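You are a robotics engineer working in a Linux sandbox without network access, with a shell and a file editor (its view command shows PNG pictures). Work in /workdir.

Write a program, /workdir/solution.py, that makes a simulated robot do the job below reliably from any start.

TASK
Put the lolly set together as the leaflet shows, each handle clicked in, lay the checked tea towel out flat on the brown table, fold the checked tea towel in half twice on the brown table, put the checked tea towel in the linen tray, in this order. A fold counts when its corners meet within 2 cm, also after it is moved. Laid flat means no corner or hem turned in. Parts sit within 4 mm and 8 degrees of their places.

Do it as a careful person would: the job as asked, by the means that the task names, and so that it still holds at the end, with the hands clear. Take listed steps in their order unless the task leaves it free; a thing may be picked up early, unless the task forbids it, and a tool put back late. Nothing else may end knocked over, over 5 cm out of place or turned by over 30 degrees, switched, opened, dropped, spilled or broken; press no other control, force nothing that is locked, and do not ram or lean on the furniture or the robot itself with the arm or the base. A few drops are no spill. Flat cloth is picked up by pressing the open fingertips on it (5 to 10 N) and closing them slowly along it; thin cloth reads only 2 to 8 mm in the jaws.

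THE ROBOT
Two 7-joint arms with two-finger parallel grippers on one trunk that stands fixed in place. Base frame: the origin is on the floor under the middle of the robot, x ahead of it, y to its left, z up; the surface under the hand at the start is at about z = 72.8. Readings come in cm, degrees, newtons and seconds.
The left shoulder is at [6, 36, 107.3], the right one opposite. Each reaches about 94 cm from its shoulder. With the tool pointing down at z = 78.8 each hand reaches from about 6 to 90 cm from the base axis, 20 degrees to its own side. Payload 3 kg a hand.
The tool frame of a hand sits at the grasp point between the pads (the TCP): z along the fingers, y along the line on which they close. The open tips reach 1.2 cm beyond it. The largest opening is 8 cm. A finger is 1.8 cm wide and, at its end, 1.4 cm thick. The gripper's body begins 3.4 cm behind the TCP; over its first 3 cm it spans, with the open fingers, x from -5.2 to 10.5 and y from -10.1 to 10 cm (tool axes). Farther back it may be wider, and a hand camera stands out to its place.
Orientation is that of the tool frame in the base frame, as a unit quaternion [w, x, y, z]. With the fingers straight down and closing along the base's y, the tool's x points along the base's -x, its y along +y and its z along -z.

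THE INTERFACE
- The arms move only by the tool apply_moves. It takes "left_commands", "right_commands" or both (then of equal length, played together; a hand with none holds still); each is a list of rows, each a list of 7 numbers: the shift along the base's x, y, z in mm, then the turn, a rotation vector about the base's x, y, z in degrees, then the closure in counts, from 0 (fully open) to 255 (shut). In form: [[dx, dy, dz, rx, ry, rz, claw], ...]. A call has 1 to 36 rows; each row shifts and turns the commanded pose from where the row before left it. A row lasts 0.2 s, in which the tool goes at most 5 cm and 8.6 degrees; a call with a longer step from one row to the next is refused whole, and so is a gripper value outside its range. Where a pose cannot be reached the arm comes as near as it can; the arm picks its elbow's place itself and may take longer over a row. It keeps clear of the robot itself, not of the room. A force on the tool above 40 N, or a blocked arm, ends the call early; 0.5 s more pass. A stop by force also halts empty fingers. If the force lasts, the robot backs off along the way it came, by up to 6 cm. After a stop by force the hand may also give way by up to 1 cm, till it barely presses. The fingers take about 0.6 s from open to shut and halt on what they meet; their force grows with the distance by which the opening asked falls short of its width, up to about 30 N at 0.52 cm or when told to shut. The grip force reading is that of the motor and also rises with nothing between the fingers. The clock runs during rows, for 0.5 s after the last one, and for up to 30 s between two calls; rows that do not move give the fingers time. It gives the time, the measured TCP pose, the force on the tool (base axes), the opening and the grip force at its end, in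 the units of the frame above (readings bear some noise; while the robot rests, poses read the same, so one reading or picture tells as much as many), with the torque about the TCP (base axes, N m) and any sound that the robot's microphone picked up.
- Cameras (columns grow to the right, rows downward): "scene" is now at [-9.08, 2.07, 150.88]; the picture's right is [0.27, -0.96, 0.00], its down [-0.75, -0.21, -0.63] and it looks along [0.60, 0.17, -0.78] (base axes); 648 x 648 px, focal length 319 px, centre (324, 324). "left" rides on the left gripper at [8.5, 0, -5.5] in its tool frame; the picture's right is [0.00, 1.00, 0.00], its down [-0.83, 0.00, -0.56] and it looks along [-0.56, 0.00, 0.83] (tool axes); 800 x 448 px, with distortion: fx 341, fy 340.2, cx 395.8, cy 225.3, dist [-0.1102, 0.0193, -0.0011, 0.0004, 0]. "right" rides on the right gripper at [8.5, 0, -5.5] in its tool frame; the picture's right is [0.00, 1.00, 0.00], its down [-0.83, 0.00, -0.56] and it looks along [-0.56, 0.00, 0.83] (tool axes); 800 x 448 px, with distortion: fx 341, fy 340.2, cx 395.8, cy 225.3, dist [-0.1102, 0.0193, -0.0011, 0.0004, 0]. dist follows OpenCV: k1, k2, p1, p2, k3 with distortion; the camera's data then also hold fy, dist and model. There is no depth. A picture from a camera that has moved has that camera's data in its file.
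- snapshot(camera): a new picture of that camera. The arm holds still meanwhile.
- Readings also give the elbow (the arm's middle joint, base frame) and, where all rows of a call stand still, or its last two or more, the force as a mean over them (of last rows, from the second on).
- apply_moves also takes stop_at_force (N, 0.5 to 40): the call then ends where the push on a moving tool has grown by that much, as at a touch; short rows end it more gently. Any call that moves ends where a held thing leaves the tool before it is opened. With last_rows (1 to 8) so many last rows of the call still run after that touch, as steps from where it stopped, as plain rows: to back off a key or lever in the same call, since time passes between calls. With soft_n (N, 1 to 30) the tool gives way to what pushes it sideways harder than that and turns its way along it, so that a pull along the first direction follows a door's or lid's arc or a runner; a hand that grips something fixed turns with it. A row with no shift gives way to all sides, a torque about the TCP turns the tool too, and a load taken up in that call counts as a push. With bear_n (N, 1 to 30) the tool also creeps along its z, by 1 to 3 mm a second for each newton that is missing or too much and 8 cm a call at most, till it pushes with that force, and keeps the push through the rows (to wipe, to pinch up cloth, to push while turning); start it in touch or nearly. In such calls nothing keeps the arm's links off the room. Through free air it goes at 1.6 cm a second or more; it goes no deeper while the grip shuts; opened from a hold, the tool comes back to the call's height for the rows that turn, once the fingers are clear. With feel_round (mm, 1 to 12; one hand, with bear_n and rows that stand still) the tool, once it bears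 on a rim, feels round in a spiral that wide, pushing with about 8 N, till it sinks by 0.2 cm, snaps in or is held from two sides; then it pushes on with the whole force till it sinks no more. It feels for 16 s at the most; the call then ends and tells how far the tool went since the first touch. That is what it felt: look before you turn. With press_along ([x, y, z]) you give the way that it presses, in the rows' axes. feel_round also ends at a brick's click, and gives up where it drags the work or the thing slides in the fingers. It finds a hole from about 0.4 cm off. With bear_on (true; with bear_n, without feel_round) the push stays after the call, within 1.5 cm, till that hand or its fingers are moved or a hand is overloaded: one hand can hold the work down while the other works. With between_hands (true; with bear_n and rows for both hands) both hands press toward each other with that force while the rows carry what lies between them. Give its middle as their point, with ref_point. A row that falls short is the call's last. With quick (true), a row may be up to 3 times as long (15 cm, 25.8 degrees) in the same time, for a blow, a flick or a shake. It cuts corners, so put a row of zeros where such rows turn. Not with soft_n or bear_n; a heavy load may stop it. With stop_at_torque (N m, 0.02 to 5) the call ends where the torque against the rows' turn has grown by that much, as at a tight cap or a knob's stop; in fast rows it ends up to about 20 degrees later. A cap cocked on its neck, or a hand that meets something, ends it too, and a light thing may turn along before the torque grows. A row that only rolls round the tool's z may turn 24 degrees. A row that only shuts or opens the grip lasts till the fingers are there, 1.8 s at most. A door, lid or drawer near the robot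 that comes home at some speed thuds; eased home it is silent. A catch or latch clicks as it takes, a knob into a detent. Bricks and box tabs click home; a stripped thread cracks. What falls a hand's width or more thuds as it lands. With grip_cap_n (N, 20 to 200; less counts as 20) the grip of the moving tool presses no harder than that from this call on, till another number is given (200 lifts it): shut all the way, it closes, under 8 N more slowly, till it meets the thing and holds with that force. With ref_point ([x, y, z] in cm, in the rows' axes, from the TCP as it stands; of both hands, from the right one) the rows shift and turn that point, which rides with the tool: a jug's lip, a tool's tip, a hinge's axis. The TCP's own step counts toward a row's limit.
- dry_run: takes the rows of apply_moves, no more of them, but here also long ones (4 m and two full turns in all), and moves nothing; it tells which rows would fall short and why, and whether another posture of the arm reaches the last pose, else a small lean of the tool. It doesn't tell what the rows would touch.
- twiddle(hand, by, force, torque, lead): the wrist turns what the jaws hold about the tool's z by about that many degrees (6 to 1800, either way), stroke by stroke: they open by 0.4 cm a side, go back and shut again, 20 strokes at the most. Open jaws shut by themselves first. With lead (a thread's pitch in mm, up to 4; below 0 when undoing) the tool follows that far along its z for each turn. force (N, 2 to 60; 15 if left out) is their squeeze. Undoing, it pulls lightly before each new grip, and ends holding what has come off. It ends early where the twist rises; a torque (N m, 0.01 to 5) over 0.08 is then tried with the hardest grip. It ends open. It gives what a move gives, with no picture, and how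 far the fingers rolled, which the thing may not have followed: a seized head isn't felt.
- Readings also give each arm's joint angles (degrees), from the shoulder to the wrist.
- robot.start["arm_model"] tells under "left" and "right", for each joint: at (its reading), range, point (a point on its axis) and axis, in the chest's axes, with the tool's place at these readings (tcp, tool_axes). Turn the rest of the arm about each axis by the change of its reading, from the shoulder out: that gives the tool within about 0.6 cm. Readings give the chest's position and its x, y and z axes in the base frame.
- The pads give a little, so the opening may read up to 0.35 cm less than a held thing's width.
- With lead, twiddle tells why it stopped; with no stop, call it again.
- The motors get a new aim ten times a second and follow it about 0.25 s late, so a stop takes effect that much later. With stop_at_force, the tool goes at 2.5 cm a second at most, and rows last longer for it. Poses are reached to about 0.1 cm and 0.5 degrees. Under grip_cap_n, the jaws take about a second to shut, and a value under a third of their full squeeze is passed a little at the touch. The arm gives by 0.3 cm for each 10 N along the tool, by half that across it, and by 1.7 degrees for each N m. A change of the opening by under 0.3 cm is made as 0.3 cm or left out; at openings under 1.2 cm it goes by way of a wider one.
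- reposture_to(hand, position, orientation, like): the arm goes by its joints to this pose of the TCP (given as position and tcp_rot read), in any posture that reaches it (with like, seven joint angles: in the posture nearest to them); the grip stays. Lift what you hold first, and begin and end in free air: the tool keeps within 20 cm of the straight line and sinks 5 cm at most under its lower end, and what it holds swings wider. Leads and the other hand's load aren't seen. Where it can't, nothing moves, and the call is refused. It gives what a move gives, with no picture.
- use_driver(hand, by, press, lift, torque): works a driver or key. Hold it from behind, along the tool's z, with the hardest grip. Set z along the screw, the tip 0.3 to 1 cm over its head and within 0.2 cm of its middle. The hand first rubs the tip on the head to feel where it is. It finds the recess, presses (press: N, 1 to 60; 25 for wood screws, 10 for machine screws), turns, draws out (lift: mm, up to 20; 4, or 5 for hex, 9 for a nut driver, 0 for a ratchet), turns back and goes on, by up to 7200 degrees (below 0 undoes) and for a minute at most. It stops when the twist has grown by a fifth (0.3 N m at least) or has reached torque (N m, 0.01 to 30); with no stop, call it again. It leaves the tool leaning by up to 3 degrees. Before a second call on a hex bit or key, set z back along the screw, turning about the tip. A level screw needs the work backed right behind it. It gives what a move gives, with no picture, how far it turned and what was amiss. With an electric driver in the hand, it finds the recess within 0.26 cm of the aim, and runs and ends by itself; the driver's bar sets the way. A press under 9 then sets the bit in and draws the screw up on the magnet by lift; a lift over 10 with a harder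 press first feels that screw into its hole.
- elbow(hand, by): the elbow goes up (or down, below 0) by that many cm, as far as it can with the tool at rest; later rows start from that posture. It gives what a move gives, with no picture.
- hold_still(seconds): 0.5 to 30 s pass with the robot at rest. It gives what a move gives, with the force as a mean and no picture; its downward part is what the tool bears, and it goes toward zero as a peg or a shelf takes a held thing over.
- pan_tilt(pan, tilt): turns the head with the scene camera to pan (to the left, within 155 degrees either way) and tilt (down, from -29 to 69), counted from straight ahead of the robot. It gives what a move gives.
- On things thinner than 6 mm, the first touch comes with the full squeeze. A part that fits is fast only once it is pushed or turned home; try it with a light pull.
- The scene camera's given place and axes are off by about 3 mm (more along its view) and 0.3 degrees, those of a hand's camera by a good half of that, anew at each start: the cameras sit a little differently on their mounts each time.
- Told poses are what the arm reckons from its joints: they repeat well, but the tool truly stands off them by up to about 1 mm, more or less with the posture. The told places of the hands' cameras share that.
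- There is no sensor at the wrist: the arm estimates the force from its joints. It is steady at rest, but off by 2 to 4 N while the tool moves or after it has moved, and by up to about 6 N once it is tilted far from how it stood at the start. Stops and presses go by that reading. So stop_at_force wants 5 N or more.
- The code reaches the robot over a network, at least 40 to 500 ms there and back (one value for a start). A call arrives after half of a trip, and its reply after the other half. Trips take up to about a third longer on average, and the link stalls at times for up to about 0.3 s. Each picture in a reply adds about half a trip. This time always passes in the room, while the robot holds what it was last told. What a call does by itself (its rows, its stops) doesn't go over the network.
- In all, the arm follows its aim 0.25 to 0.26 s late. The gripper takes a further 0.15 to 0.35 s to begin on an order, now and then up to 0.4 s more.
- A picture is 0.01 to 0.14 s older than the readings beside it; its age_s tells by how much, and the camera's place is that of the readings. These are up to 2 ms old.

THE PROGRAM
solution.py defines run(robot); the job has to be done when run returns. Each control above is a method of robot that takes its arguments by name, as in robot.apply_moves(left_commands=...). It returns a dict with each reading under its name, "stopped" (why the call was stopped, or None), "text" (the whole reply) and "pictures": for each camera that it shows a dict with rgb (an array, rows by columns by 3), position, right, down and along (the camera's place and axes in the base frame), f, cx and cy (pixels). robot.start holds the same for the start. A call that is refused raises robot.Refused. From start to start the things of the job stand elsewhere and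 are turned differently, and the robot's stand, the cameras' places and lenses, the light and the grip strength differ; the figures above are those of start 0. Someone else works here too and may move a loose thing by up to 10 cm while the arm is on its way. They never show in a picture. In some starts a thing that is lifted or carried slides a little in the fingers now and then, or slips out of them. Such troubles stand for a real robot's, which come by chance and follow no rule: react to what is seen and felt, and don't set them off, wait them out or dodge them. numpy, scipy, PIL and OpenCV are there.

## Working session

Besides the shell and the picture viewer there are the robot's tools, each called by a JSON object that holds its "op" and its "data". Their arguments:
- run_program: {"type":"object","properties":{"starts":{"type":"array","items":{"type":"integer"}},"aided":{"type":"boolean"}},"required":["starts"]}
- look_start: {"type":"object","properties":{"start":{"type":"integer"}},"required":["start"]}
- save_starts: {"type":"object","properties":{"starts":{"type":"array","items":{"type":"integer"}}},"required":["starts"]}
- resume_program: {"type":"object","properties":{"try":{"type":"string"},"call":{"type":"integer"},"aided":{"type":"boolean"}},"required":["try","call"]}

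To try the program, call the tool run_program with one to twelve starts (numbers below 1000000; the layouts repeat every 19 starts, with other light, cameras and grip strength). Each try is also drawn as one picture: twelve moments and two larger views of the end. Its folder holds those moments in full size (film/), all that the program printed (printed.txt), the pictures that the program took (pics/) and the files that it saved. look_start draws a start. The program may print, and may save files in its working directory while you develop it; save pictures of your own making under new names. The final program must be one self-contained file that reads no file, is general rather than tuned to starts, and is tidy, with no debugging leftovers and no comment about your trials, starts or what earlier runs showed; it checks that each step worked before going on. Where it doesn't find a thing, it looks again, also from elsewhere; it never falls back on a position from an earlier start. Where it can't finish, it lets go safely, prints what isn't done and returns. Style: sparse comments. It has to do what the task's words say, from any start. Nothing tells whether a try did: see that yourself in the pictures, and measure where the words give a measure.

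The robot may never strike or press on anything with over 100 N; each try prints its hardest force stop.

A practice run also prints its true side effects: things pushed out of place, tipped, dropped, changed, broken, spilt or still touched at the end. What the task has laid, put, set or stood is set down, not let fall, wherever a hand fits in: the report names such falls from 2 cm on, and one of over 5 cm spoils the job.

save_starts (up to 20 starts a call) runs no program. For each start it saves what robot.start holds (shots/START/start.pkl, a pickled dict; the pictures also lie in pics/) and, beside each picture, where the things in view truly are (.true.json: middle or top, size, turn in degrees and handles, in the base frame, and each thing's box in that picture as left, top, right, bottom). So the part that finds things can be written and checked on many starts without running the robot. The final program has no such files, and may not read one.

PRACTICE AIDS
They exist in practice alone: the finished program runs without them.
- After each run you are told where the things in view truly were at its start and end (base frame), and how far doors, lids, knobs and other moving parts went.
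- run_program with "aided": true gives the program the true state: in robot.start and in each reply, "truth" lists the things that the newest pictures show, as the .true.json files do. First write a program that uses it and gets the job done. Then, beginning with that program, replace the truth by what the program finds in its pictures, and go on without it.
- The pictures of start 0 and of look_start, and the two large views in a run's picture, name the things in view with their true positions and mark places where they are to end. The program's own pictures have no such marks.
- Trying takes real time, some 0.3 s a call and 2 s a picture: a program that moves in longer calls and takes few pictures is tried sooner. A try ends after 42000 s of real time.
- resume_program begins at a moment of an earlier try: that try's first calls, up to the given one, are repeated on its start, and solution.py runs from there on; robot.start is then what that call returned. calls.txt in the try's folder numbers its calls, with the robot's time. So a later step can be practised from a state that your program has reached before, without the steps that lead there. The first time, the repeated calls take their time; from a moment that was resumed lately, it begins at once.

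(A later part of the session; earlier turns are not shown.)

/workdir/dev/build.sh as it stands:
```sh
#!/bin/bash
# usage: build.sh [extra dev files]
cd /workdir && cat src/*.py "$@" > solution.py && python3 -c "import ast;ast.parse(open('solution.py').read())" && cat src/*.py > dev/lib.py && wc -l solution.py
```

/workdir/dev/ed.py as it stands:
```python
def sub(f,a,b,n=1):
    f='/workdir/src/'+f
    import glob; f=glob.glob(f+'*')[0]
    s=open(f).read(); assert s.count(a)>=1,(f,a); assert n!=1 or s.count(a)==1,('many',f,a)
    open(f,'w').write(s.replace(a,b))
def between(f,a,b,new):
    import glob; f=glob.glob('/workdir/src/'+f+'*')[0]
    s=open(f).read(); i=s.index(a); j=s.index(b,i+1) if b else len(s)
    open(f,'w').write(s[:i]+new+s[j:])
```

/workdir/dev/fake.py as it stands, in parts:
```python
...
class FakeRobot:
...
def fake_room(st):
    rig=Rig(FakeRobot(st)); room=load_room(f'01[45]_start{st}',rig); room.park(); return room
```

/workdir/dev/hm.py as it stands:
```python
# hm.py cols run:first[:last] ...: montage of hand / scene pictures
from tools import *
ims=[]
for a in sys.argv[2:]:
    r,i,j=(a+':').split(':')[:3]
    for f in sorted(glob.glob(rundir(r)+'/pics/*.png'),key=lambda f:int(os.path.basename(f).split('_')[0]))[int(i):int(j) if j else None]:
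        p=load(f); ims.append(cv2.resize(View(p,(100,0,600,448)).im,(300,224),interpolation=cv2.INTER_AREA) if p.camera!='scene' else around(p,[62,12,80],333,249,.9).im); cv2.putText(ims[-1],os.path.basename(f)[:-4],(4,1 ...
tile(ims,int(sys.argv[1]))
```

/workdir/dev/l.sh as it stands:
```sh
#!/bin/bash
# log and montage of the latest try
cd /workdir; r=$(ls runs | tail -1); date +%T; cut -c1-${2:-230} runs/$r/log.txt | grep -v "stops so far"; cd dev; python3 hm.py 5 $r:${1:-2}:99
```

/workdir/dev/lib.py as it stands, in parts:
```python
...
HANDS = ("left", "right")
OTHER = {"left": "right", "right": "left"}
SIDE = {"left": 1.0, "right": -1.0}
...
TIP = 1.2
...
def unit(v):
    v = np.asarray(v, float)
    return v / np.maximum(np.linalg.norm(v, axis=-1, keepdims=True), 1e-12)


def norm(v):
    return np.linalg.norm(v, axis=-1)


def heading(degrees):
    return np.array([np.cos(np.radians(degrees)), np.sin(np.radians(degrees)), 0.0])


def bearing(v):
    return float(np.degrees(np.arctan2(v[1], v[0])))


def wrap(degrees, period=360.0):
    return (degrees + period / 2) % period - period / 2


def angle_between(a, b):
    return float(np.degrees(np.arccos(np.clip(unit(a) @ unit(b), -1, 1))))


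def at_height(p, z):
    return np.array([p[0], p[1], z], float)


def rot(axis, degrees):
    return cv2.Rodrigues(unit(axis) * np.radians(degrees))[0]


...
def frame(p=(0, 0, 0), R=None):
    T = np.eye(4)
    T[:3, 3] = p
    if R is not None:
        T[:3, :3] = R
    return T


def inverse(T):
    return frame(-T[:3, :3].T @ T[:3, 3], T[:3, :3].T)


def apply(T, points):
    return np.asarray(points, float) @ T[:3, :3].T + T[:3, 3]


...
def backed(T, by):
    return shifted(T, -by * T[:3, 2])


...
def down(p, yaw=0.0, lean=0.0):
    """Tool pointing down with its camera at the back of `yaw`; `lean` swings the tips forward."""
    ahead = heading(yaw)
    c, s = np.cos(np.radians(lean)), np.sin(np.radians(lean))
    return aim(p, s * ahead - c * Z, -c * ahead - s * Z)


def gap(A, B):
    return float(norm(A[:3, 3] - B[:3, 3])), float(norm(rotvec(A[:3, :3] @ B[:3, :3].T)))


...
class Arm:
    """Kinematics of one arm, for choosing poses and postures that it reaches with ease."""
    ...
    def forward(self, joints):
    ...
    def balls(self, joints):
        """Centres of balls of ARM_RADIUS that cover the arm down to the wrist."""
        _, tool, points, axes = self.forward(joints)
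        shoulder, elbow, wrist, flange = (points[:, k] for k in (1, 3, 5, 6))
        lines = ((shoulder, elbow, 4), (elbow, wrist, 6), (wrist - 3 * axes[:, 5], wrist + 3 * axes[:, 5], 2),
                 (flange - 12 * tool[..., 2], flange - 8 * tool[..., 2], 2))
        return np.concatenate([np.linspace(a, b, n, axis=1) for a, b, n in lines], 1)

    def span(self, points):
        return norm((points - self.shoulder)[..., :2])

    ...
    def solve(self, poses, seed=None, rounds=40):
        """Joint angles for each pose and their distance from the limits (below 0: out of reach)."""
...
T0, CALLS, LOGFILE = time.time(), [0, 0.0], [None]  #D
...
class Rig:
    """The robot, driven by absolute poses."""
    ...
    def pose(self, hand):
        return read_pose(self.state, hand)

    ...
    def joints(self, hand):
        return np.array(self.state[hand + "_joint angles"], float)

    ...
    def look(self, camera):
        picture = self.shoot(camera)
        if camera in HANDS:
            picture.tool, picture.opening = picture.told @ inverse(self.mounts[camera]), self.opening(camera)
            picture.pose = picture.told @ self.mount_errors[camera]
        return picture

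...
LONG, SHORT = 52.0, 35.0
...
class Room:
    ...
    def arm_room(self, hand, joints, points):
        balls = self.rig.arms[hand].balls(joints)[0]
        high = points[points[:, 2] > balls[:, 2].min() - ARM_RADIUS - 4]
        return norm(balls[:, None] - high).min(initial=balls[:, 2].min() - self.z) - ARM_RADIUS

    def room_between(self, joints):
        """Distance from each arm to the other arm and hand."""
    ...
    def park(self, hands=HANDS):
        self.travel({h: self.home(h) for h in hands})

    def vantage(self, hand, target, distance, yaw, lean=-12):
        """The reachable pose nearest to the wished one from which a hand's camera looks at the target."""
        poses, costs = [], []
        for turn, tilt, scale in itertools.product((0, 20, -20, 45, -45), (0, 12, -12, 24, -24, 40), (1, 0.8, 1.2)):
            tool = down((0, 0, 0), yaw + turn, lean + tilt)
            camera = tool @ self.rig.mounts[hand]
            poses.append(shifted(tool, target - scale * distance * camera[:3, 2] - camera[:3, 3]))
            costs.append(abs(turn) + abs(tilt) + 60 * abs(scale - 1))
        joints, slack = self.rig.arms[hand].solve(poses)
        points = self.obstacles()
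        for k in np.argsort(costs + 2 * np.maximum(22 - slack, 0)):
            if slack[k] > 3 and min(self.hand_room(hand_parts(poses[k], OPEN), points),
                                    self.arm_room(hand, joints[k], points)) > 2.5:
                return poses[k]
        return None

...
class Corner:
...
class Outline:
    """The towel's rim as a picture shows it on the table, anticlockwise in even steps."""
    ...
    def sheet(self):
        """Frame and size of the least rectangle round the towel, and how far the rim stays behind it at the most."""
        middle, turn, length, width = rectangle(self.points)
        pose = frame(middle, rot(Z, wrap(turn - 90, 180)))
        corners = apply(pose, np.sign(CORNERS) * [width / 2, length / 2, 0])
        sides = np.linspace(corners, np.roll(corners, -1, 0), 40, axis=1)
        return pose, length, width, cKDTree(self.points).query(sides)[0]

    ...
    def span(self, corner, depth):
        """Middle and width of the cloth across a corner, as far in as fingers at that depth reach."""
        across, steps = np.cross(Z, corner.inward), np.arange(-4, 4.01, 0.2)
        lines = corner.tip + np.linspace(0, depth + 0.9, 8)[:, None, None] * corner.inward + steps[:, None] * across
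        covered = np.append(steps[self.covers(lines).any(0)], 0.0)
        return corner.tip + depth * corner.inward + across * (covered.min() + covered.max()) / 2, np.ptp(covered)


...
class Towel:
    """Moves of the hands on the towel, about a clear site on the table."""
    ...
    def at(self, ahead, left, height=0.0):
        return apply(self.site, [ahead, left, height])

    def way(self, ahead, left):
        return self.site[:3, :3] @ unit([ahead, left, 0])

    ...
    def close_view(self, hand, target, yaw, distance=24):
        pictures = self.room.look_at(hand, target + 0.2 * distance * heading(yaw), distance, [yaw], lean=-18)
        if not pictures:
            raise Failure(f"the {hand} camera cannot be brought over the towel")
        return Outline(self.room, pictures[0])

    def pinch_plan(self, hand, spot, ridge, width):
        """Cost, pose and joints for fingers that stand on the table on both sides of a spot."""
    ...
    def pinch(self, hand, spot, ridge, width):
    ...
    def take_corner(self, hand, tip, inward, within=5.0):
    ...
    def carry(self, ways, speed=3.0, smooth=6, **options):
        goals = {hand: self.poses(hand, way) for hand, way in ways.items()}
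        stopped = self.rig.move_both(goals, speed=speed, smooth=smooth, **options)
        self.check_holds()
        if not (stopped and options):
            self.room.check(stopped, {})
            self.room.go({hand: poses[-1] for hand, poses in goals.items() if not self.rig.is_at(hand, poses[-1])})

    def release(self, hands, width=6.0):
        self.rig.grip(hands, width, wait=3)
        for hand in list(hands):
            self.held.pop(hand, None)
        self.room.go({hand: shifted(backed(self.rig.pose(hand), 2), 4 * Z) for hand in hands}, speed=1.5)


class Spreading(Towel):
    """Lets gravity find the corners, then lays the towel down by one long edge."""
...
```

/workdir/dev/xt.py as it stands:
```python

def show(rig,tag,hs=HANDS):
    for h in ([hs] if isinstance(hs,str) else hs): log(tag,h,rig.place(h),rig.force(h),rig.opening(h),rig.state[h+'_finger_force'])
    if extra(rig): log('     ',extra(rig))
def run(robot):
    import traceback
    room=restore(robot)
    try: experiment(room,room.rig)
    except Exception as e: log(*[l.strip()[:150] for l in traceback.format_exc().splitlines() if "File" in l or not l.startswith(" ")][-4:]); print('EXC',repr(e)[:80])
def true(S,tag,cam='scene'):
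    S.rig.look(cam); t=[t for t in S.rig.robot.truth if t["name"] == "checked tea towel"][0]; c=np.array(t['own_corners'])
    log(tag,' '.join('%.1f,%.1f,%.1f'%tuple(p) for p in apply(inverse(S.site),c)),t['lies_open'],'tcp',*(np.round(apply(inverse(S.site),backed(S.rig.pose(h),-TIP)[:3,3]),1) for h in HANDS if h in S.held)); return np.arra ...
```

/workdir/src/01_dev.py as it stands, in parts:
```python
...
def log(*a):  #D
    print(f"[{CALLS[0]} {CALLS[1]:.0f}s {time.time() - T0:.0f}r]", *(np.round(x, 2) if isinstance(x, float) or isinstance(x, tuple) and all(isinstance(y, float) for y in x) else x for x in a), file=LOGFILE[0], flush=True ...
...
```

View /workdir/dev/a.png

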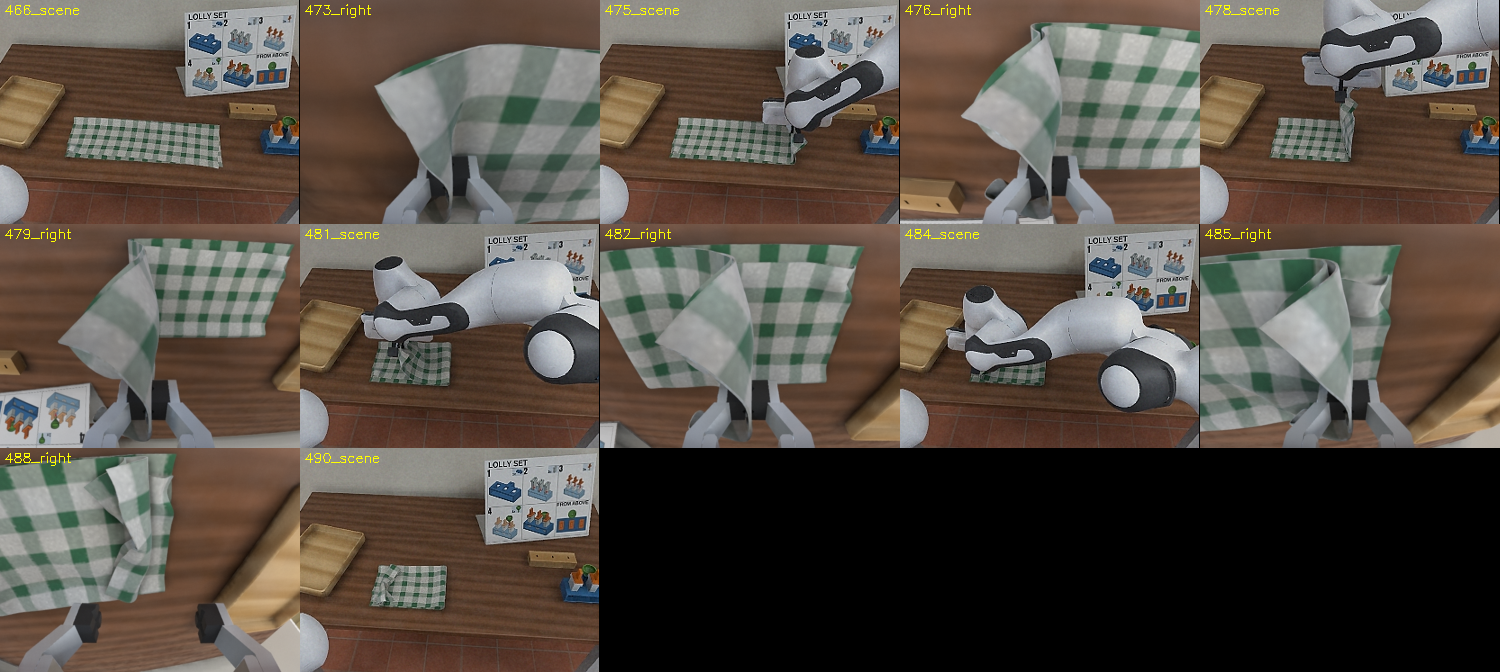

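```bash
cd /workdir/dev; cat > x9.py <<'E'
def experiment(room,rig):
    S=Spreading(room); f=S.way(1,0); l=S.way(0,1); c=true(S,'fold 1')
    h='left'; inset,w=8.,4.6; P=c[0]+inset*f-(w/2-.5)*l; S.pinch(h,P,f,w); true(S,'pinched',h)
    e=S.edge; y=5
    S.carry({h:[(P-8*l+20*Z,f),(S.at(-5,-18,50),f),(S.at(-5,-18,56),f)]},speed=1.8); true(S,'hang'); rig.look(h)
    S.carry({h:[(S.at(e-5,y,54),l)]},speed=1.5); true(S,'turned')
    S.carry({h:[(S.at(e-5,y,41),l)]},speed=1.5); true(S,'rim')
    hem=e+6
    S.carry({h:[(S.at(hem+31,y,20),l)]},speed=1.8,smooth=4); true(S,'far'); rig.look(h)
    S.carry({h:[(S.at(hem+24,y,19),l),(S.at(hem+9,y,8),l)]},speed=1.5,smooth=4); c=true(S,'back'); rig.look(h)
    G=(c[2]+c[3])/2+inset*l+(w/2)*f
    S.carry({h:[(G+2*f+3*Z,l),(G+0.8*Z,l)]},speed=1.0,smooth=2); true(S,'down',h)
    S.release([h]); true(S,'released',h); room.park(); true(S,'fold 2'); S.close_view(h,G,bearing(f),22)
E
./build.sh /tmp/ctx.py dev/xt.py dev/x9.py
```

```text
2161 solution.py
```

{"op": "resume_program", "data": {"try": "038_start13", "call": 408, "aided": true}}

```text
start 13: the program ran to its end; ended at 949 s after 35 calls; force stops 0; side effects: none; picture: runs/041_start13/film.png
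truly, at the start (base frame, cm): lolly stand middle [63.2, -24.7, 75.1], turned -84.0 degrees; filling funnel middle [46.2, -9.8, 75.7], turned -95.0 degrees; lolly mould middle [55.9, -9.8, 76.6], turned -90.0 degrees; lolly mould middle [51.9, -18.6, 76.6], turned -96.0 degrees; lolly mould middle [50.9, -37.4, 76.6], turned -78.0 degrees; lolly handle middle [54.1, 0.1, 74.6], turned 65.0 degrees; lolly handle middle [62.6, -42.0, 74.6], turned 114.0 degrees; lolly handle middle [68.7, -7.9, 74.6], turned 146.0 degrees; checked tea towel middle [65.1, 17.1, 75.1], its own corners [[56.9, 12.7, 73.1], [64.3, 4.2, 74.3], [75.3, 28.1, 73.1], [60.7, 28.8, 73.2]], 25% lying open; brown table top [74.2, 15.3, 73.0], turned -84.0 degrees; tray top [60.6, 60.0, 73.6], turned -95.0 degrees; drying block middle [75.0, -23.3, 74.5], turned -84.0 degrees; lolly set leaflet middle [95.6, -16.6, 86.2], turned -72.0 degrees
truly, at the end (base frame, cm): lolly stand middle [62.9, -34.7, 75.1], turned -84.0 degrees; filling funnel middle [66.6, -34.2, 77.3], turned -95.0 degrees; lolly mould middle [62.0, -40.4, 77.4], turned -84.0 degrees; lolly mould middle [60.6, -29.2, 77.4], turned -84.0 degrees; lolly mould middle [61.3, -34.8, 77.4], turned -84.0 degrees; lolly handle middle [60.6, -29.2, 80.3], turned 96.0 degrees; lolly handle middle [62.0, -40.4, 80.3], turned 96.0 degrees; lolly handle middle [61.3, -34.8, 80.3], turned 96.0 degrees; checked tea towel middle [51.5, 21.2, 74.7], its own corners [[58.0, 21.5, 74.3], [40.2, 17.6, 73.1], [38.0, 9.1, 73.5], [41.1, 19.9, 73.1]], 21% lying open; brown table top [74.2, 15.3, 73.0], turned -84.0 degrees; tray top [60.6, 60.0, 73.6], turned -95.0 degrees; linen tray middle [60.6, 60.0, 74.7], turned -95.0 degrees
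```

```bash
cd /workdir/dev; ./l.sh 4
```

```text
04:36:18
[4 878s 4r] fold 1 -13.3,26.6,0.2 -11.7,26.1,0.2 -14.1,-23.1,-0.0 -13.4,-24.6,-0.0 0.52 tcp
[10 896s 41r] pinch left [51.94 35.95 73.14] 4.6 touch 0.11 lean 0 0.26 25.6
[11 896s 42r] pinched -13.3,28.1,0.1 -10.8,27.4,0.2 -14.1,-22.0,-0.0 -13.4,-23.5,-0.0 0.5 tcp [-5.4 24.9  0.7]
[14 907s 73r] hang -1.4,-16.3,34.0 -9.1,-14.8,54.6 -4.6,-12.7,8.4 1.9,-20.8,1.7 0.12 tcp [ -5.1 -18.   56.4]
[17 913s 93r] turned -25.8,7.2,31.1 -26.0,-0.4,53.6 -26.8,0.4,5.9 -20.0,12.6,-0.0 0.13 tcp [-24.5   5.1  53.9]
[19 917s 103r] rim -24.7,8.0,18.1 -28.6,1.1,40.5 -25.2,3.1,-7.3 -21.2,11.6,-0.0 0.13 tcp [-24.5   5.   41. ]
[21 924s 124r] far 2.4,7.4,3.2 14.7,-0.1,20.0 -21.2,0.3,0.4 -17.4,9.2,-0.0 0.29 tcp [17.5  4.9 19.9]
[24 930s 142r] back 1.7,7.4,1.4 -6.9,1.8,6.8 -21.2,0.3,0.4 -17.4,9.2,-0.0 0.23 tcp [-4.5  5.   8.5]
[27 935s 157r] down -1.5,10.1,1.3 -19.0,7.6,-0.0 -22.1,-0.5,0.4 -18.2,9.5,-0.0 0.2 tcp [-16.9  12.8   0.8]
[30 939s 167r] released -0.8,9.8,1.2 -18.9,7.8,-0.0 -22.0,-0.4,0.4 -17.8,10.0,-0.0 0.21 tcp
[33 945s 171r] fold 2 -0.8,9.8,1.2 -18.9,7.8,-0.0 -22.0,-0.4,0.4 -17.8,10.0,-0.0 0.21 tcp
```

View /workdir/dev/a.png

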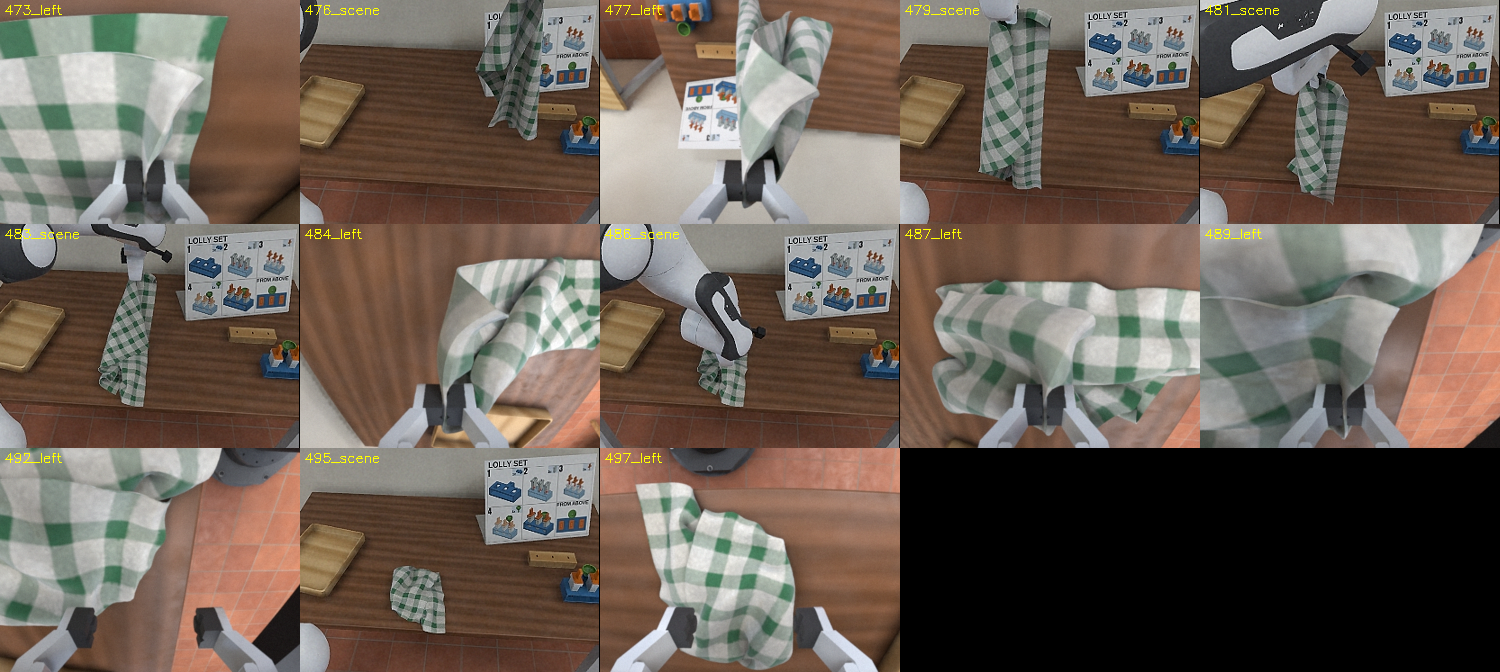

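```bash
cd /workdir/dev; cat m14.py; cat fake.py; sed -n 1,60p tools.py; cat ctx.py
```

```text
from fake import *
lib.LOGFILE[0]=open('/dev/null','w')
lib.tell=lambda *a:None
class O:
    def __init__(s,*a): raise KeyError
lib.Outline=O
for st in map(int,sys.argv[1:]):
    room=fake_room(st); room.loose=[]; room.stand=None; rig=room.rig; rig.robot.floor={h:.2 for h in HANDS}
    S=Spreading(room); out=[]
    ease=room.ease
    def e2(hand,w,j):
        p,q=ease(hand,w,j); d=gap(p,w)[1]
        if d>1: out.append(f'{hand[0]}{d:.0f}')
        return p,q
    room.ease=e2; S.hanging_length=lambda h:57
    def tr(name,f):
        out.append('|'+name)
        try: f()
        except KeyError: pass
        except Failure as e: out.append('FAIL '+str(e))
    def pin(h,spot,ridge):
        c,t,q=S.pinch_plan(h,spot,ridge,6)
        if t is None: raise Failure('pinch')
        room.travel({h:shifted(t,5*Z)},{h:q}); S.held[h]=180.*(t[:3,0]@ridge>0); out.append(f'c{c:.1f}/{S.held[h]:.0f}')
    tr('any',lambda:pin('left',S.at(0,5),S.way(0,-1)))
    for h in HANDS:
        tr('low',lambda:S.take_lowest(h)); tr('p',lambda:pin(OTHER[h],at_height(rig.place(h),room.z)-28*S.way(0,SIDE[h]),S.way(0,SIDE[h])))
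    tr('str',S.stretch); tr('show',S.show_flap)
    top=HANDS[st%2]
    tr('top',lambda:(S.release([top]),pin(top,S.at(S.edge+29,S.centre/2+10.5*SIDE[top]),S.way(-1,0))))
    tr('lay',S.lay_down)
    print(st,'%.1f %.0f'%(S.edge,S.centre),' '.join(out))
from tools import *
import lib
class FakeRobot:
    class Refused(Exception): pass
    def __init__(s,st):
        s.start=pickle.load(open(f'/workdir/shots/{st}/start.pkl','rb')); s.arms={h:Arm(s.start,h) for h in HANDS}
        s.q={h:np.array(s.start[h+'_joint angles']) for h in HANDS}; s.T={h:read_pose(s.start,h) for h in HANDS}; s.w={h:8 for h in HANDS}; s.t=0; s.floor={h:0 for h in HANDS}; s.rep=0
    def snapshot(s,camera): return s.start
    def reply(s):
        r=dict(stopped=None,text='',clock=s.t); lib.CALLS[1]=s.t
        for h in HANDS:
            x,y,z,w=Rotation.from_matrix(s.T[h][:3,:3]).as_quat()
            r.update({h+'_position':s.T[h][:3,3],h+'_tcp_rot':[w,x,y,z],h+'_gripper_width':max(s.w[h],s.floor[h]),h+'_wrist_force':[0,0,0],h+'_joint angles':s.q[h]})
        return r
    def apply_moves(s,**k):
        for h in HANDS:
            for r in k.get(h+'_commands',[]):
                n=len(k[h+'_commands'])
                s.T[h]=frame(s.T[h][:3,3]+np.array(r[:3])/10,cv2.Rodrigues(np.radians(r[3:6]))[0]@s.T[h][:3,:3]); s.w[h]=8*(1-r[6]/255)
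                q,sl=s.arms[h].solve(s.T[h],s.q[h],rounds=8); s.q[h]=q[0]
        s.t+=.2*n+.8; return s.reply()
    def reposture_to(s,hand,position,orientation,like):
        s.q[hand]=np.array(like); s.t+=3; s.rep+=1; return s.reply()
    def hold_still(s,seconds): return s.reply()
def fake_room(st):
    rig=Rig(FakeRobot(st)); room=load_room(f'01[45]_start{st}',rig); room.park(); return room
from lib import *
import json,glob,pickle,time,sys,os
np.set_printoptions(precision=2,suppress=True,linewidth=220)
def load(f):
    d=json.load(open(f[:-4]+'.json')); d['rgb']=cv2.imread(f)[...,::-1]
    cam=os.path.basename(f)[:-4].split('_')[1]
    p=Picture(d,cam)
    if cam!='scene':
        p.tool=p.told@inverse(aim([8.53,0,-5.56],[-.561,0,.828],[0,1,0]))
    return p
class View:
    def __init__(s,pic,box=None,k=1):
        s.pic=pic; s.k=k; x,y,w,h=box or (0,0,pic.width,pic.height); s.o=np.array([x,y])
        M=np.array([[k,0,(-x+.5)*k-.5],[0,k,(-y+.5)*k-.5]],float)
        s.im=cv2.warpAffine(pic.rgb[...,::-1].copy(),M,(int(w*k),int(h*k)),flags=cv2.INTER_CUBIC)
    def px(s,uv): return (np.asarray(uv)-s.o+.5)*s.k-.5
    def line(s,a,b,c=(0,255,0)):
        P=np.linspace(a,b,8)
        if (s.pic.depth(P)<1).any(): return
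        cv2.polylines(s.im,[(s.px(s.pic.project(P))*16).astype('i4')],False,c,1,cv2.LINE_AA,4)
    def dots(s,uv,c=(0,255,0),r=1):
        for p in s.px(np.reshape(uv,(-1,2))): cv2.circle(s.im,tuple(int(v) for v in np.round(p)),r,c,-1)
    def box(s,T,lo,hi,c=(0,255,0)):
        C=np.array(list(itertools.product(*zip(lo,hi))),float)
        for i in range(8):
            for j in (1,2,4):
                if not i&j: s.line(apply(T,C[i]),apply(T,C[i|j]),c)
def around(pic,P,w,h,k):
    u,v=pic.project(P); return View(pic,(int(u-w/2),int(v-h/2),w,h),k)
def tile(ims,cols,out='/workdir/dev/a.png'):
    h=max(i.shape[0] for i in ims); w=max(i.shape[1] for i in ims)
    rows=-(-len(ims)//cols); M=np.zeros((rows*h,cols*w,3),'u1')
    for k,i in enumerate(ims): M[k//cols*h:k//cols*h+i.shape[0],k%cols*w:k%cols*w+i.shape[1]]=i if i.ndim==3 else i[...,None]
    cv2.imwrite(out,M)
def shot(s,cam):
    d=pickle.load(open(f'/workdir/shots/{s}/start.pkl','rb'))
    if cam=='scene': return Picture(d['pictures'][cam],cam)
    p=Picture(d['pictures'][cam],cam); p.tool=read_pose(d,cam); p.opening=d[cam+'_gripper_width']; return p
def show_fit(v,thing,others=(),reach=3):
    p=v.pic
    l,px,n,c=match_outline(thing,p,reach,others)
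    v.dots(px,(0,0,255)); v.dots(p.project(apply(thing.pose,thing.outline(p,2)[0])),(0,255,0),0)
    return v
def pic(d):
    p=Picture.__new__(Picture); p.__dict__.update(d); return p
def survey(run):
    d=pickle.load(open(f'/workdir/runs/{run}/survey.pkl','rb'))
    d['scene']=pic(d['scene']); d['views']=[pic(x) for x in d['views']]; d['cal']={h:[pic(x) for x in v] for h,v in d['cal'].items()}; return d
def outl(v,things,c=(0,255,0)):
    for t in things:
        if t is not None: v.dots(v.pic.project(apply(t.pose,t.outline(v.pic,1.5)[0])),c,0)
    return v
SH={s.name:s for s in (MOULD,HANDLE,FUNNEL,STAND,BLOCK,TRAY,LEAFLET,TABLE)}
def rundir(r): return sorted(glob.glob(f'/workdir/runs/{r}'))[-1]
def load_room(r,rig=None,which=-1):
    f=sorted(glob.glob(rundir(r)+'/room*.pkl'),key=lambda f:int(f.split('room')[-1][:-4]))[which]
    d=pickle.load(open(f,'rb')); room=Room(rig); t=lambda x:None if x is None else Thing(SH[x[0]],x[1])
    for k in ("table","tray","leaflet","stand","block"): setattr(room,k,t(d[k]))
    room.loose=[t(x) for x in d['loose']]; room.seated={k:t(x) for k,x in d['seated'].items()}; room.heap=d['heap']; room.d=d
    return room
# usage: ctx.py RUNGLOB...  -> writes /tmp/ctx.py with restore(robot); context chosen by the scene camera's focal length
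from tools import *
def plain(x):
    if isinstance(x,np.ndarray): return ('nd',x.shape,np.round(x,6).ravel().tolist())
    if isinstance(x,dict): return {k:plain(v) for k,v in x.items()}
    if isinstance(x,(list,tuple)): return type(x)(plain(v) for v in x)
    if isinstance(x,np.generic): return x.item()
    return x
C={}
for r in sys.argv[1:]:
    fs=glob.glob(rundir(r)+'/pics/*_scene.json'); j=json.load(open(fs[0])); k=json.load(open(glob.glob(rundir(r)+'/pics/*_left.json')[0]))
    C[(j['f'],k['f'],k['cx'])]=plain(load_room(r).d)
print(list(C))
open('/tmp/ctx.py','w').write(f'''
CTX={C!r}
def restore(robot):
    def un(x):
        if isinstance(x,tuple) and len(x)==3 and x[0]=='nd': return np.array(x[2]).reshape(x[1])
        if isinstance(x,dict): return {{k:un(v) for k,v in x.items()}}
        if isinstance(x,(list,tuple)): return type(x)(un(v) for v in x)
        return x
    robot=Spy(robot); a,b=(robot.snapshot(camera=c)["pictures"][c] for c in ("scene","left"))
    d=un(CTX[min(CTX,key=lambda k:norm(np.subtract(k,(a['f'],b['f'],b['cx']))))])
    rig=Rig.__new__(Rig); rig.robot=robot; rig.arms={{h:Arm(d['start'],h) for h in HANDS}}
    rig.mounts,rig.mount_errors=d['mounts'],d['errors']; rig.rest()
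    rig.asked={{h:0.0 if rig.state[h+'_finger_force']>10 else rig.opening(h) for h in HANDS}}
    SH={{s.name:s for s in (MOULD,HANDLE,FUNNEL,STAND,BLOCK,TRAY,LEAFLET,TABLE)}}
    room=Room(rig); t=lambda x:None if x is None else Thing(SH[x[0]],x[1])
    for k in ("table","tray","leaflet","stand","block"): setattr(room,k,t(d[k]))
    room.loose=[t(x) for x in d['loose']]; room.seated={{k:t(x) for k,x in d['seated'].items()}}; room.heap=d['heap']; room.felt=True
    robot.start=d['start']; dump(room,'room0.pkl')
    return room
''')
```

```bash
cd /workdir/dev; cat > v.py <<'E'
from fake import *
lib.LOGFILE[0]=open('/dev/null','w')
for st in range(19):
    room=fake_room(st); room.loose=[]; room.stand=None; rig=room.rig; S=Towel(room)
    T=room.tray.pose; P=apply(T,[[i*11.7,j*7.4,0] for i in(-1,1) for j in(-1,1)])
    P=P[np.argsort(rig.arms['right'].span(P))]
    print(st,'site',S.site[:2,3].round(0),round(bearing(S.site[:3,0])),'edge %.0f'%S.edge,'tray',T[:2,3].round(0),round(wrap(bearing(T[:3,0]),180)),'insite',apply(inverse(S.site),T[:3,3])[:2].round(0),'R',rig.arms['right'].span(P).round(0),'L',rig.arms['left'].span(P).round(0))
a=rig.arms['right']
for lean in (20,35,45,55,62,70,80):
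    r=np.arange(70,110,.5); d=heading(55)
    poses=[backed(down(at_height(a.shoulder,74)+x*d,55,lean),TIP) for x in r]; q,s=a.solve(poses)
    p,R,_,_=a.forward(q); ok=norm(p-np.array(poses)[:,:3,3])<.2
    print(lean,r[s>2].max(),r[ok].max(),q[ok][-1])
print(a.low,a.high)
E
OMP_NUM_THREADS=1 timeout 500 python3 v.py
```

```text
0 site [53. 20.] 11 edge -19 tray [53. 66.] 18 insite [ 9. 45.] R [ 99. 110. 116. 126.] L [43. 47. 66. 69.]
1 site [66.  0.] -6 edge -24 tray [71. 45.] 9 insite [ 1. 46.] R [ 91. 102. 109. 118.] L [55. 55. 78. 78.]
2 site [58.  1.] 1 edge -22 tray [58. 46.] -26 insite [-0. 45.] R [ 89.  92. 104. 106.] L [39. 59. 50. 66.]
3 site [60. 11.] 7 edge -23 tray [53. 56.] -6 insite [-1. 46.] R [ 92. 101. 107. 114.] L [37. 59. 46. 65.]
4 site [60. -2.] -6 edge -24 tray [69. 38.] 0 insite [ 6. 41.] R [ 84.  96. 100. 111.] L [52. 53. 75. 76.]
5 site [55. -1.] -8 edge -24 tray [69. 44.] -28 insite [ 8. 46.] R [ 93.  98. 108. 112.] L [50. 70. 60. 78.]
6 site [55. 23.] 15 edge -24 tray [45. 68.] 36 insite [ 3. 46.] R [ 98. 107. 118. 125.] L [39. 40. 63. 63.]
7 site [ 64. -13.] -7 edge -23 tray [72. 30.] -8 insite [ 3. 43.] R [ 81.  93.  95. 106.] L [55. 56. 78. 79.]
8 site [57. -2.] -4 edge -22 tray [59. 39.] -4 insite [-0. 41.] R [ 80.  93.  93. 104.] L [41. 65. 43. 66.]
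9 site [48. -5.] -1 edge -21 tray [58. 39.] -6 insite [10. 44.] R [ 79.  92.  93. 104.] L [40. 63. 43. 65.]
10 site [55. 31.] 15 edge -21 tray [52. 75.] 30 insite [ 8. 43.] R [106. 116. 125. 133.] L [47. 51. 71. 73.]
11 site [52. 12.] 13 edge -19 tray [52. 60.] -13 insite [11. 47.] R [ 97. 102. 112. 116.] L [38. 57. 49. 65.]
12 site [ 67. -14.] -6 edge -24 tray [75. 31.] -31 insite [ 4. 46.] R [ 87.  93. 102. 107.] L [56. 77. 64. 83.]
13 site [60. 12.] 6 edge -20 tray [61. 61.] -5 insite [ 6. 49.] R [100. 110. 114. 123.] L [47. 68. 55. 74.]
14 site [ 62. -15.] -11 edge -22 tray [74. 26.] -21 insite [ 5. 42.] R [ 81.  92.  95. 104.] L [56. 79. 60. 82.]
15 site [66. -6.] -7 edge -24 tray [73. 36.] 2 insite [ 2. 42.] R [ 85.  96. 102. 112.] L [57. 56. 80. 79.]
16 site [66.  2.] -5 edge -25 tray [77. 41.] -5 insite [ 7. 39.] R [ 91. 104. 106. 117.] L [58. 61. 82. 84.]
17 site [59. 19.] 8 edge -22 tray [55. 61.] 20 insite [ 2. 43.] R [ 95. 106. 113. 122.] L [43. 45. 66. 68.]
18 site [ 62. -18.] -7 edge -23 tray [67. 22.] -5 insite [ 0. 40.] R [71. 83. 88. 98.] L [53. 51. 76. 74.]
20 85.5 86.0 [54.99 87.19  0.   28.27 -0.05 44.48  0.04]
35 88.5 88.5 [54.99 86.83 -0.01 36.09 -0.07 22.04  0.07]
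45 89.0 89.5 [54.99 93.43 -0.03 29.48 -0.09 12.05  0.11]
55 89.0 89.0 [55.02 93.26 -0.12 36.05 -0.02 -4.35  0.15]
62 88.0 88.0 [ 55.03  94.14  -0.07  39.12   0.19 -15.3   -0.09]
70 86.0 86.5 [ 55.01  97.51  -0.01  38.32   0.13 -25.87  -0.09]Traceback (most recent call last):
  File "/workdir/dev/v.py", line 13, in <module>
    print(lean,r[s>2].max(),r[ok].max(),q[ok][-1])
               ~~~~~~~~~~^^
    return umr_maximum(a, axis, None, out, keepdims, initial, where)
ValueError: zero-size array to reduction operation maximum which has no identity
```

```bash
cd /workdir/dev; cat > ../src/34_fold.py <<'E'


class Folding(Towel):
    """Folds by hanging the towel from one side, drawing its lower half onto the table and laying the upper half back over it."""

    def fold(self, sheet, width, drop):
        side = self.take_side(sheet, width, drop)
        middle = float(np.clip(-SIDE[side] * width / 2 - self.site[1, 3], (width - LONG) / 2 + 1, (LONG - width) / 2 - 1))
        hem, half = self.edge + 6, self.apart() / 2 - 0.1

        def abreast(*stops):
            return {h: [(self.at(ahead, middle + SIDE[h] * half, height), self.way(1, -SIDE[h])) for ahead, height in stops] for h in HANDS}

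        self.lift_round(self.at(self.edge + 12, middle, drop + 3))
        self.carry(abreast((self.edge - 4, drop + 3), (self.edge - 4, drop - 6)), speed=1.5)
        true(self, "rim")  #D
        self.carry(abreast((hem + 0.67 * drop, 0.43 * drop)), speed=2.0, smooth=4)
        true(self, "far")  #D
        self.carry(abreast((hem + 0.5 * drop, 0.4 * drop), (hem + 8, 5.5)), speed=1.6, smooth=4)
        goals = {}
        for hand in HANDS:
            inward = self.way(1, -SIDE[hand])
            corner = Outline(self.room, self.rig.look(hand)).corner_like(self.at(hem, middle + SIDE[hand] * width / 2), inward, 5)
            log("below", hand, apply(inverse(self.site), corner.tip), corner.angle)  #D
            goals[hand] = at_height(corner.tip + 1.3 * inward, self.room.z)
        true(self, "back")  #D
        excess = max(norm(goals["left"] - goals["right"]) / 2 - half, 0)
        self.carry({h: [(goals[h] + excess * self.way(0, -SIDE[h]) + ahead * self.way(1, 0) + height * Z, self.way(1, -SIDE[h]))
                        for ahead, height in ((3, 2.5), (0, 0.9))] for h in HANDS}, speed=0.8, smooth=2)
        true(self, "down")  #D
        self.release(HANDS)
        [true(self, "released", h) for h in HANDS]  #D
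        return frame(self.at(hem + drop / 4, middle), self.site[:3, :3])

    def take_side(self, sheet, width, drop):
        """Takes both corners of the left or the right side; the hand of that side takes the far one."""
        def corners(side):
            signs = {OTHER[side]: np.array([-1, SIDE[side], 0]), side: np.array([1, SIDE[side], 0])}
            return [(hand, apply(sheet, sign * [width / 2, drop / 2, 0]), sheet[:3, :3] @ unit(-sign)) for hand, sign in signs.items()]

        side = min(HANDS, key=lambda s: sum(self.pinch_plan(*c, 5.0)[0] for c in corners(s)) + SIDE[s] * sheet[1, 3] / 20)
        for hand, tip, inward in corners(side):
            self.take_corner(hand, tip, inward)
        return side

    def tips(self, hand):
        return backed(self.rig.pose(hand), -TIP)[:3, 3]

    def apart(self):
        return norm(self.tips("left") - self.tips("right"))

    def lift_round(self, top):
        """Lifts the held side, turning it until it faces the robot."""
        across, middle = (self.tips("left") - self.tips("right")) / 2, (self.tips("left") + self.tips("right")) / 2
        turn = wrap(bearing(self.way(0, 1)) - bearing(across))
        self.carry({h: [(middle + share * (top - middle) + SIDE[h] * rot(Z, turn * share ** 2) @ across,
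                         rot(Z, turn * (share ** 2 - 1)) @ self.way(1, -SIDE[h])) for share in (0.25, 0.55, 0.8, 1.0)]
                    for h in HANDS}, speed=2.0, turn=5.0)
E
cat > e.py <<'E'
from ed import *
sub('18','''                                    self.arm_room(hand, joints[k], points)) > 2.5:
''','''                                    self.arm_room(hand, joints[k], points),
                                    self.room_between({hand: joints[k], OTHER[hand]: self.rig.joints(OTHER[hand])})) > 2.5:
''')
E
python3 e.py; python3 - <<'E'
s=open('/workdir/dev/xt.py').read(); i=s.index('def true'); t=s[i:]; open('/workdir/dev/xt.py','w').write(s[:i])
open('/workdir/src/01_dev.py','a').write('''def true(S, tag, cam="scene"):  #D
    cam and S.rig.look(cam); t = [t for t in S.rig.robot.truth if t["name"] == "checked tea towel"]  #D
    c = np.array(t[0]["own_corners"]) if t else np.zeros((0, 3))  #D
    log(tag, " ".join("%.1f,%.1f,%.1f" % tuple(p) for p in apply(inverse(S.site), c)), t and t[0]["lies_open"], "tcp", *(np.round(apply(inverse(S.site), backed(S.rig.pose(h), -TIP)[:3, 3]), 1) for h in HANDS if h in S.held))  #D
    return np.array([at_height(p, S.room.z) for p in c])  #D
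''')
E
./build.sh; cat > m15.py <<'E'
from fake import *
lib.LOGFILE[0]=open('/dev/null','w')
lib.tell=lib.true=lambda *a:None
class O:
    def __init__(s,*a): pass
    def corner_like(s,tip,inward,w): return Corner(tip,inward,90)
    def span(s,c,d): return c.tip+d*c.inward,5
lib.Outline=O
Rig.probe=lambda *a:True
for st in map(int,sys.argv[1:]):
    room=fake_room(st); room.loose=[]; room.stand=None; rig=room.rig; rig.robot.floor={h:.2 for h in HANDS}
    S=Folding(room); out=[]
    ease=room.ease
    def e2(hand,w,j):
        p,q=ease(hand,w,j); d=gap(p,w)[1]
        if d>1: out.append(f'{hand[0]}{d:.0f}')
        return p,q
    room.ease=e2; pinch=S.pinch; carry=S.carry
    def p2(h,*a):
        pinch(h,*a); out.append(f'P{h[0]}{S.held[h]:.0f}/{angle_between(rig.pose(h)[:3,2],-Z):.0f}/{room.room_between({x:rig.joints(x) for x in HANDS}):.0f}')
    def c2(*a,**k):
        carry(*a,**k); out.append(f'<{room.room_between({x:rig.joints(x) for x in HANDS}):.0f}>')
    S.pinch=p2; S.carry=c2
    try:
        sh=S.fold(S.site,SHORT,LONG); room.park(); out.append('|| ')
        S.fold(sh,LONG/2,SHORT)
    except Failure as e: out.append('FAIL '+str(e))
    print(st,S.site[:2,3].round(),' '.join(out))
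E
export OMP_NUM_THREADS=1; (timeout 550 python3 m15.py 0 1 2 3 4 5 6 7 8 9 > /tmp/o1 2>&1 &  timeout 550 python3 m15.py 10 11 12 13 14 15 16 17 18 > /tmp/o2 2>&1; wait); cat /tmp/o1 /tmp/o2; python3 -c "
from fake import *
a=Arm(FakeRobot(0).start,'right'); print(a.low,a.high);a=Arm(FakeRobot(0).start,'left'); print(a.low,a.high)"
```

```text
2181 solution.py
0 [53. 20.] FAIL the right hand gets no hold of the towel
Traceback (most recent call last):
  File "/workdir/dev/m15.py", line 25, in <module>
    sh=S.fold(S.site,SHORT,LONG); room.park(); out.append('|| ')
  File "/workdir/dev/lib.py", line 2110, in fold
    side = self.take_side(sheet, width, drop)
  File "/workdir/dev/lib.py", line 2146, in take_side
    self.take_corner(hand, tip, inward)
    ~~~~~~~~~~~~~~~~^^^^^^^^^^^^^^^^^^^
  File "/workdir/dev/lib.py", line 1953, in take_corner
    self.pinch(hand, spot, corner.inward, min(width + 1.2, OPEN))
    ~~~~~~~~~~^^^^^^^^^^^^^^^^^^^^^^^^^^^^^^^^^^^^^^^^^^^^^^^^^^^
  File "/workdir/dev/m15.py", line 20, in p2
    pinch(h,*a); out.append(f'P{h[0]}{S.held[h]:.0f}/{angle_between(rig.pose(h)[:3,2],-Z):.0f}/{room.room_between({x:rig.joints(x) for x in HANDS}):.0f}')
    ~~~~~^^^^^^
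  File "/workdir/dev/lib.py", line 1941, in pinch
    log("pinch", hand, spot, round(width, 1), "touch", round(touched, 2), "lean", round(angle_between(tool[:3, 2], -Z)), rig.opening(hand), rig.state[hand + "_finger_force"])  #D
                                                                                                                                            ~~~~~~~~~^^^^^^^^^^^^^^^^^^^^^^^^
KeyError: 'right_finger_force'
10 [55. 31.] FAIL the right camera cannot be brought over the towel
Traceback (most recent call last):
  File "/workdir/dev/m15.py", line 25, in <module>
    sh=S.fold(S.site,SHORT,LONG); room.park(); out.append('|| ')
  File "/workdir/dev/lib.py", line 2110, in fold
    side = self.take_side(sheet, width, drop)
  File "/workdir/dev/lib.py", line 2146, in take_side
    self.take_corner(hand, tip, inward)
    ~~~~~~~~~~~~~~~~^^^^^^^^^^^^^^^^^^^
  File "/workdir/dev/lib.py", line 1953, in take_corner
    self.pinch(hand, spot, corner.inward, min(width + 1.2, OPEN))
    ~~~~~~~~~~^^^^^^^^^^^^^^^^^^^^^^^^^^^^^^^^^^^^^^^^^^^^^^^^^^^
  File "/workdir/dev/m15.py", line 20, in p2
    pinch(h,*a); out.append(f'P{h[0]}{S.held[h]:.0f}/{angle_between(rig.pose(h)[:3,2],-Z):.0f}/{room.room_between({x:rig.joints(x) for x in HANDS}):.0f}')
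    ~~~~~^^^^^^
  File "/workdir/dev/lib.py", line 1941, in pinch
    log("pinch", hand, spot, round(width, 1), "touch", round(touched, 2), "lean", round(angle_between(tool[:3, 2], -Z)), rig.opening(hand), rig.state[hand + "_finger_force"])  #D
                                                                                                                                            ~~~~~~~~~^^^^^^^^^^^^^^^^^^^^^^^^
KeyError: 'right_finger_force'
[-164.  -99. -164.    6. -164.  -33. -209.] [164.  99. 164. 174. 164. 179. 119.]
[-164.  -99. -164.    6. -164.  -33. -209.] [164.  99. 164. 174. 164. 179. 119.]
```

```bash
cd /workdir/dev; sed -i "s/h+'_wrist_force':\[0,0,0\]/h+'_wrist_force':[0,0,0],h+'_finger_force':20/" fake.py; cat > par.sh <<'E'
#!/bin/bash
export OMP_NUM_THREADS=1; cd /workdir/dev
timeout 550 python3 $1 0 1 2 3 4 5 6 7 8 9 > /tmp/o1 2>&1 &
timeout 550 python3 $1 10 11 12 13 14 15 16 17 18 > /tmp/o2 2>&1; wait; cat /tmp/o1 /tmp/o2 | cut -c1-260
E
chmod +x par.sh; ./par.sh m15.py
```

```text
0 [53. 20.] FAIL the right hand gets no hold of the towel
1 [66.  0.] Pr180/0/20 FAIL the left hand gets no hold of the towel
2 [58.  1.] Pr180/0/16 FAIL the left hand gets no hold of the towel
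3 [60. 11.] Pl180/0/21 FAIL the right hand gets no hold of the towel
4 [60. -2.] Pr180/0/18 FAIL the left hand gets no hold of the towel
5 [55. -1.] Pr180/0/16 FAIL the left hand gets no hold of the towel
6 [55. 23.] Pl180/0/31 FAIL the right hand gets no hold of the towel
7 [ 64. -13.] Pr180/0/23 FAIL the left hand gets no hold of the towel
8 [57. -2.] Pr180/12/20 FAIL the left hand gets no hold of the towel
9 [48. -5.] Pr180/0/16 Pl0/0/3 <13> <13> r25 <12> r25 <13> <13> FAIL there is no clear way for the arms
10 [55. 31.] FAIL the right camera cannot be brought over the towel
11 [52. 12.] Pr180/0/10 Pl0/0/3 r25 <12> <13> r25 <12> r25 r12 <10> <13> ||  Pr180/0/19 Pl180/24/4 l40 l25 r25 <5> l25 l55 <6> l40 r25 <7> l40 l25 r25 r12 <4> l25 l25 <4>
12 [ 67. -14.] Pr180/0/24 FAIL the left hand gets no hold of the towel
13 [60. 12.] Pr180/12/15 FAIL the left hand gets no hold of the towel
14 [ 62. -15.] Pr180/0/24 FAIL the left hand gets no hold of the towel
15 [66. -6.] Pr180/0/21 FAIL the left hand gets no hold of the towel
16 [66.  2.] Pr180/12/21 FAIL the left hand gets no hold of the towel
17 [59. 19.] Pl180/0/28 FAIL the right hand gets no hold of the towel
18 [ 62. -18.] Pr180/35/36 FAIL the left hand gets no hold of the towel
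```

```bash
cd /workdir/dev; cat > v.py <<'E'
from fake import *
lib.LOGFILE[0]=open('/dev/null','w')
room=fake_room(13); rig=room.rig
for h in HANDS:
  for yaw in (0,45,90,135,180,-135,-90,-45):
    q,s=rig.arms[h].solve(down([50,0,74],yaw)); print(h,yaw,q[0].round(),s.round())
q={h:rig.arms[h].solve(down([x,0,74],0))[0][0] for h,x in zip(HANDS,(45,69))}
for h in HANDS: print(rig.arms[h].balls(q[h])[0].round().T)
print(room.room_between(q))
E
OMP_NUM_THREADS=1 timeout 500 python3 v.py
```

```text
left 0 [ 39.  38.   0. 120.   0.  22.  39.] [54.]
left 45 [ 39.  38.   0. 120.   0.  22.  84.] [35.]
left 90 [ 61.  40. -19. 119.  29.  25. 109.] [10.]
left 135 [  38.   38.    1.  120.   -2.   22. -185.] [24.]
left 180 [  39.   38.   -0.  120.   -0.   22. -141.] [54.]
left -135 [ 39.  38.  -0. 120.  -0.  22. -96.] [54.]
left -90 [ 39.  38.  -0. 120.  -0.  22. -51.] [54.]
left -45 [ 39.  38.   0. 120.   0.  22.  -6.] [54.]
right 0 [ 39.  38.   0. 120.   0.  22.  39.] [54.]
right 45 [ 39.  38.   0. 120.   0.  22.  -6.] [54.]
right 90 [ 39.  38.  -0. 120.  -0.  22. -51.] [54.]
right 135 [ 39.  38.  -0. 120.  -0.  22. -96.] [54.]
right 180 [  39.   38.   -0.  120.   -0.   22. -141.] [54.]
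right -135 [  38.   38.    1.  120.   -2.   22. -185.] [24.]
right -90 [ 61.  40. -19. 119.  29.  25. 109.] [10.]
right -45 [ 39.  38.   0. 120.   0.  22.  84.] [35.]
[[  6.  12.  18.  24.  24.  27.  30.  33.  36.  39.  37.  41.  45.  45.]
 [ 36.  30.  25.  19.  19.  17.  14.  11.   9.   6.   4.   8.   0.   0.]
 [107. 114. 122. 129. 129. 122. 115. 108. 102.  95.  95.  95.  96.  92.]]
[[  6.  15.  24.  33.  33.  39.  44.  50.  56.  61.  63.  60.  69.  69.]
 [-36. -31. -26. -20. -20. -17. -14. -11.  -8.  -4.  -7.  -2.   0.   0.]
 [107. 110. 114. 117. 117. 112. 108. 104.  99.  95.  95.  95.  96.  92.]]
-0.516988384066325
```

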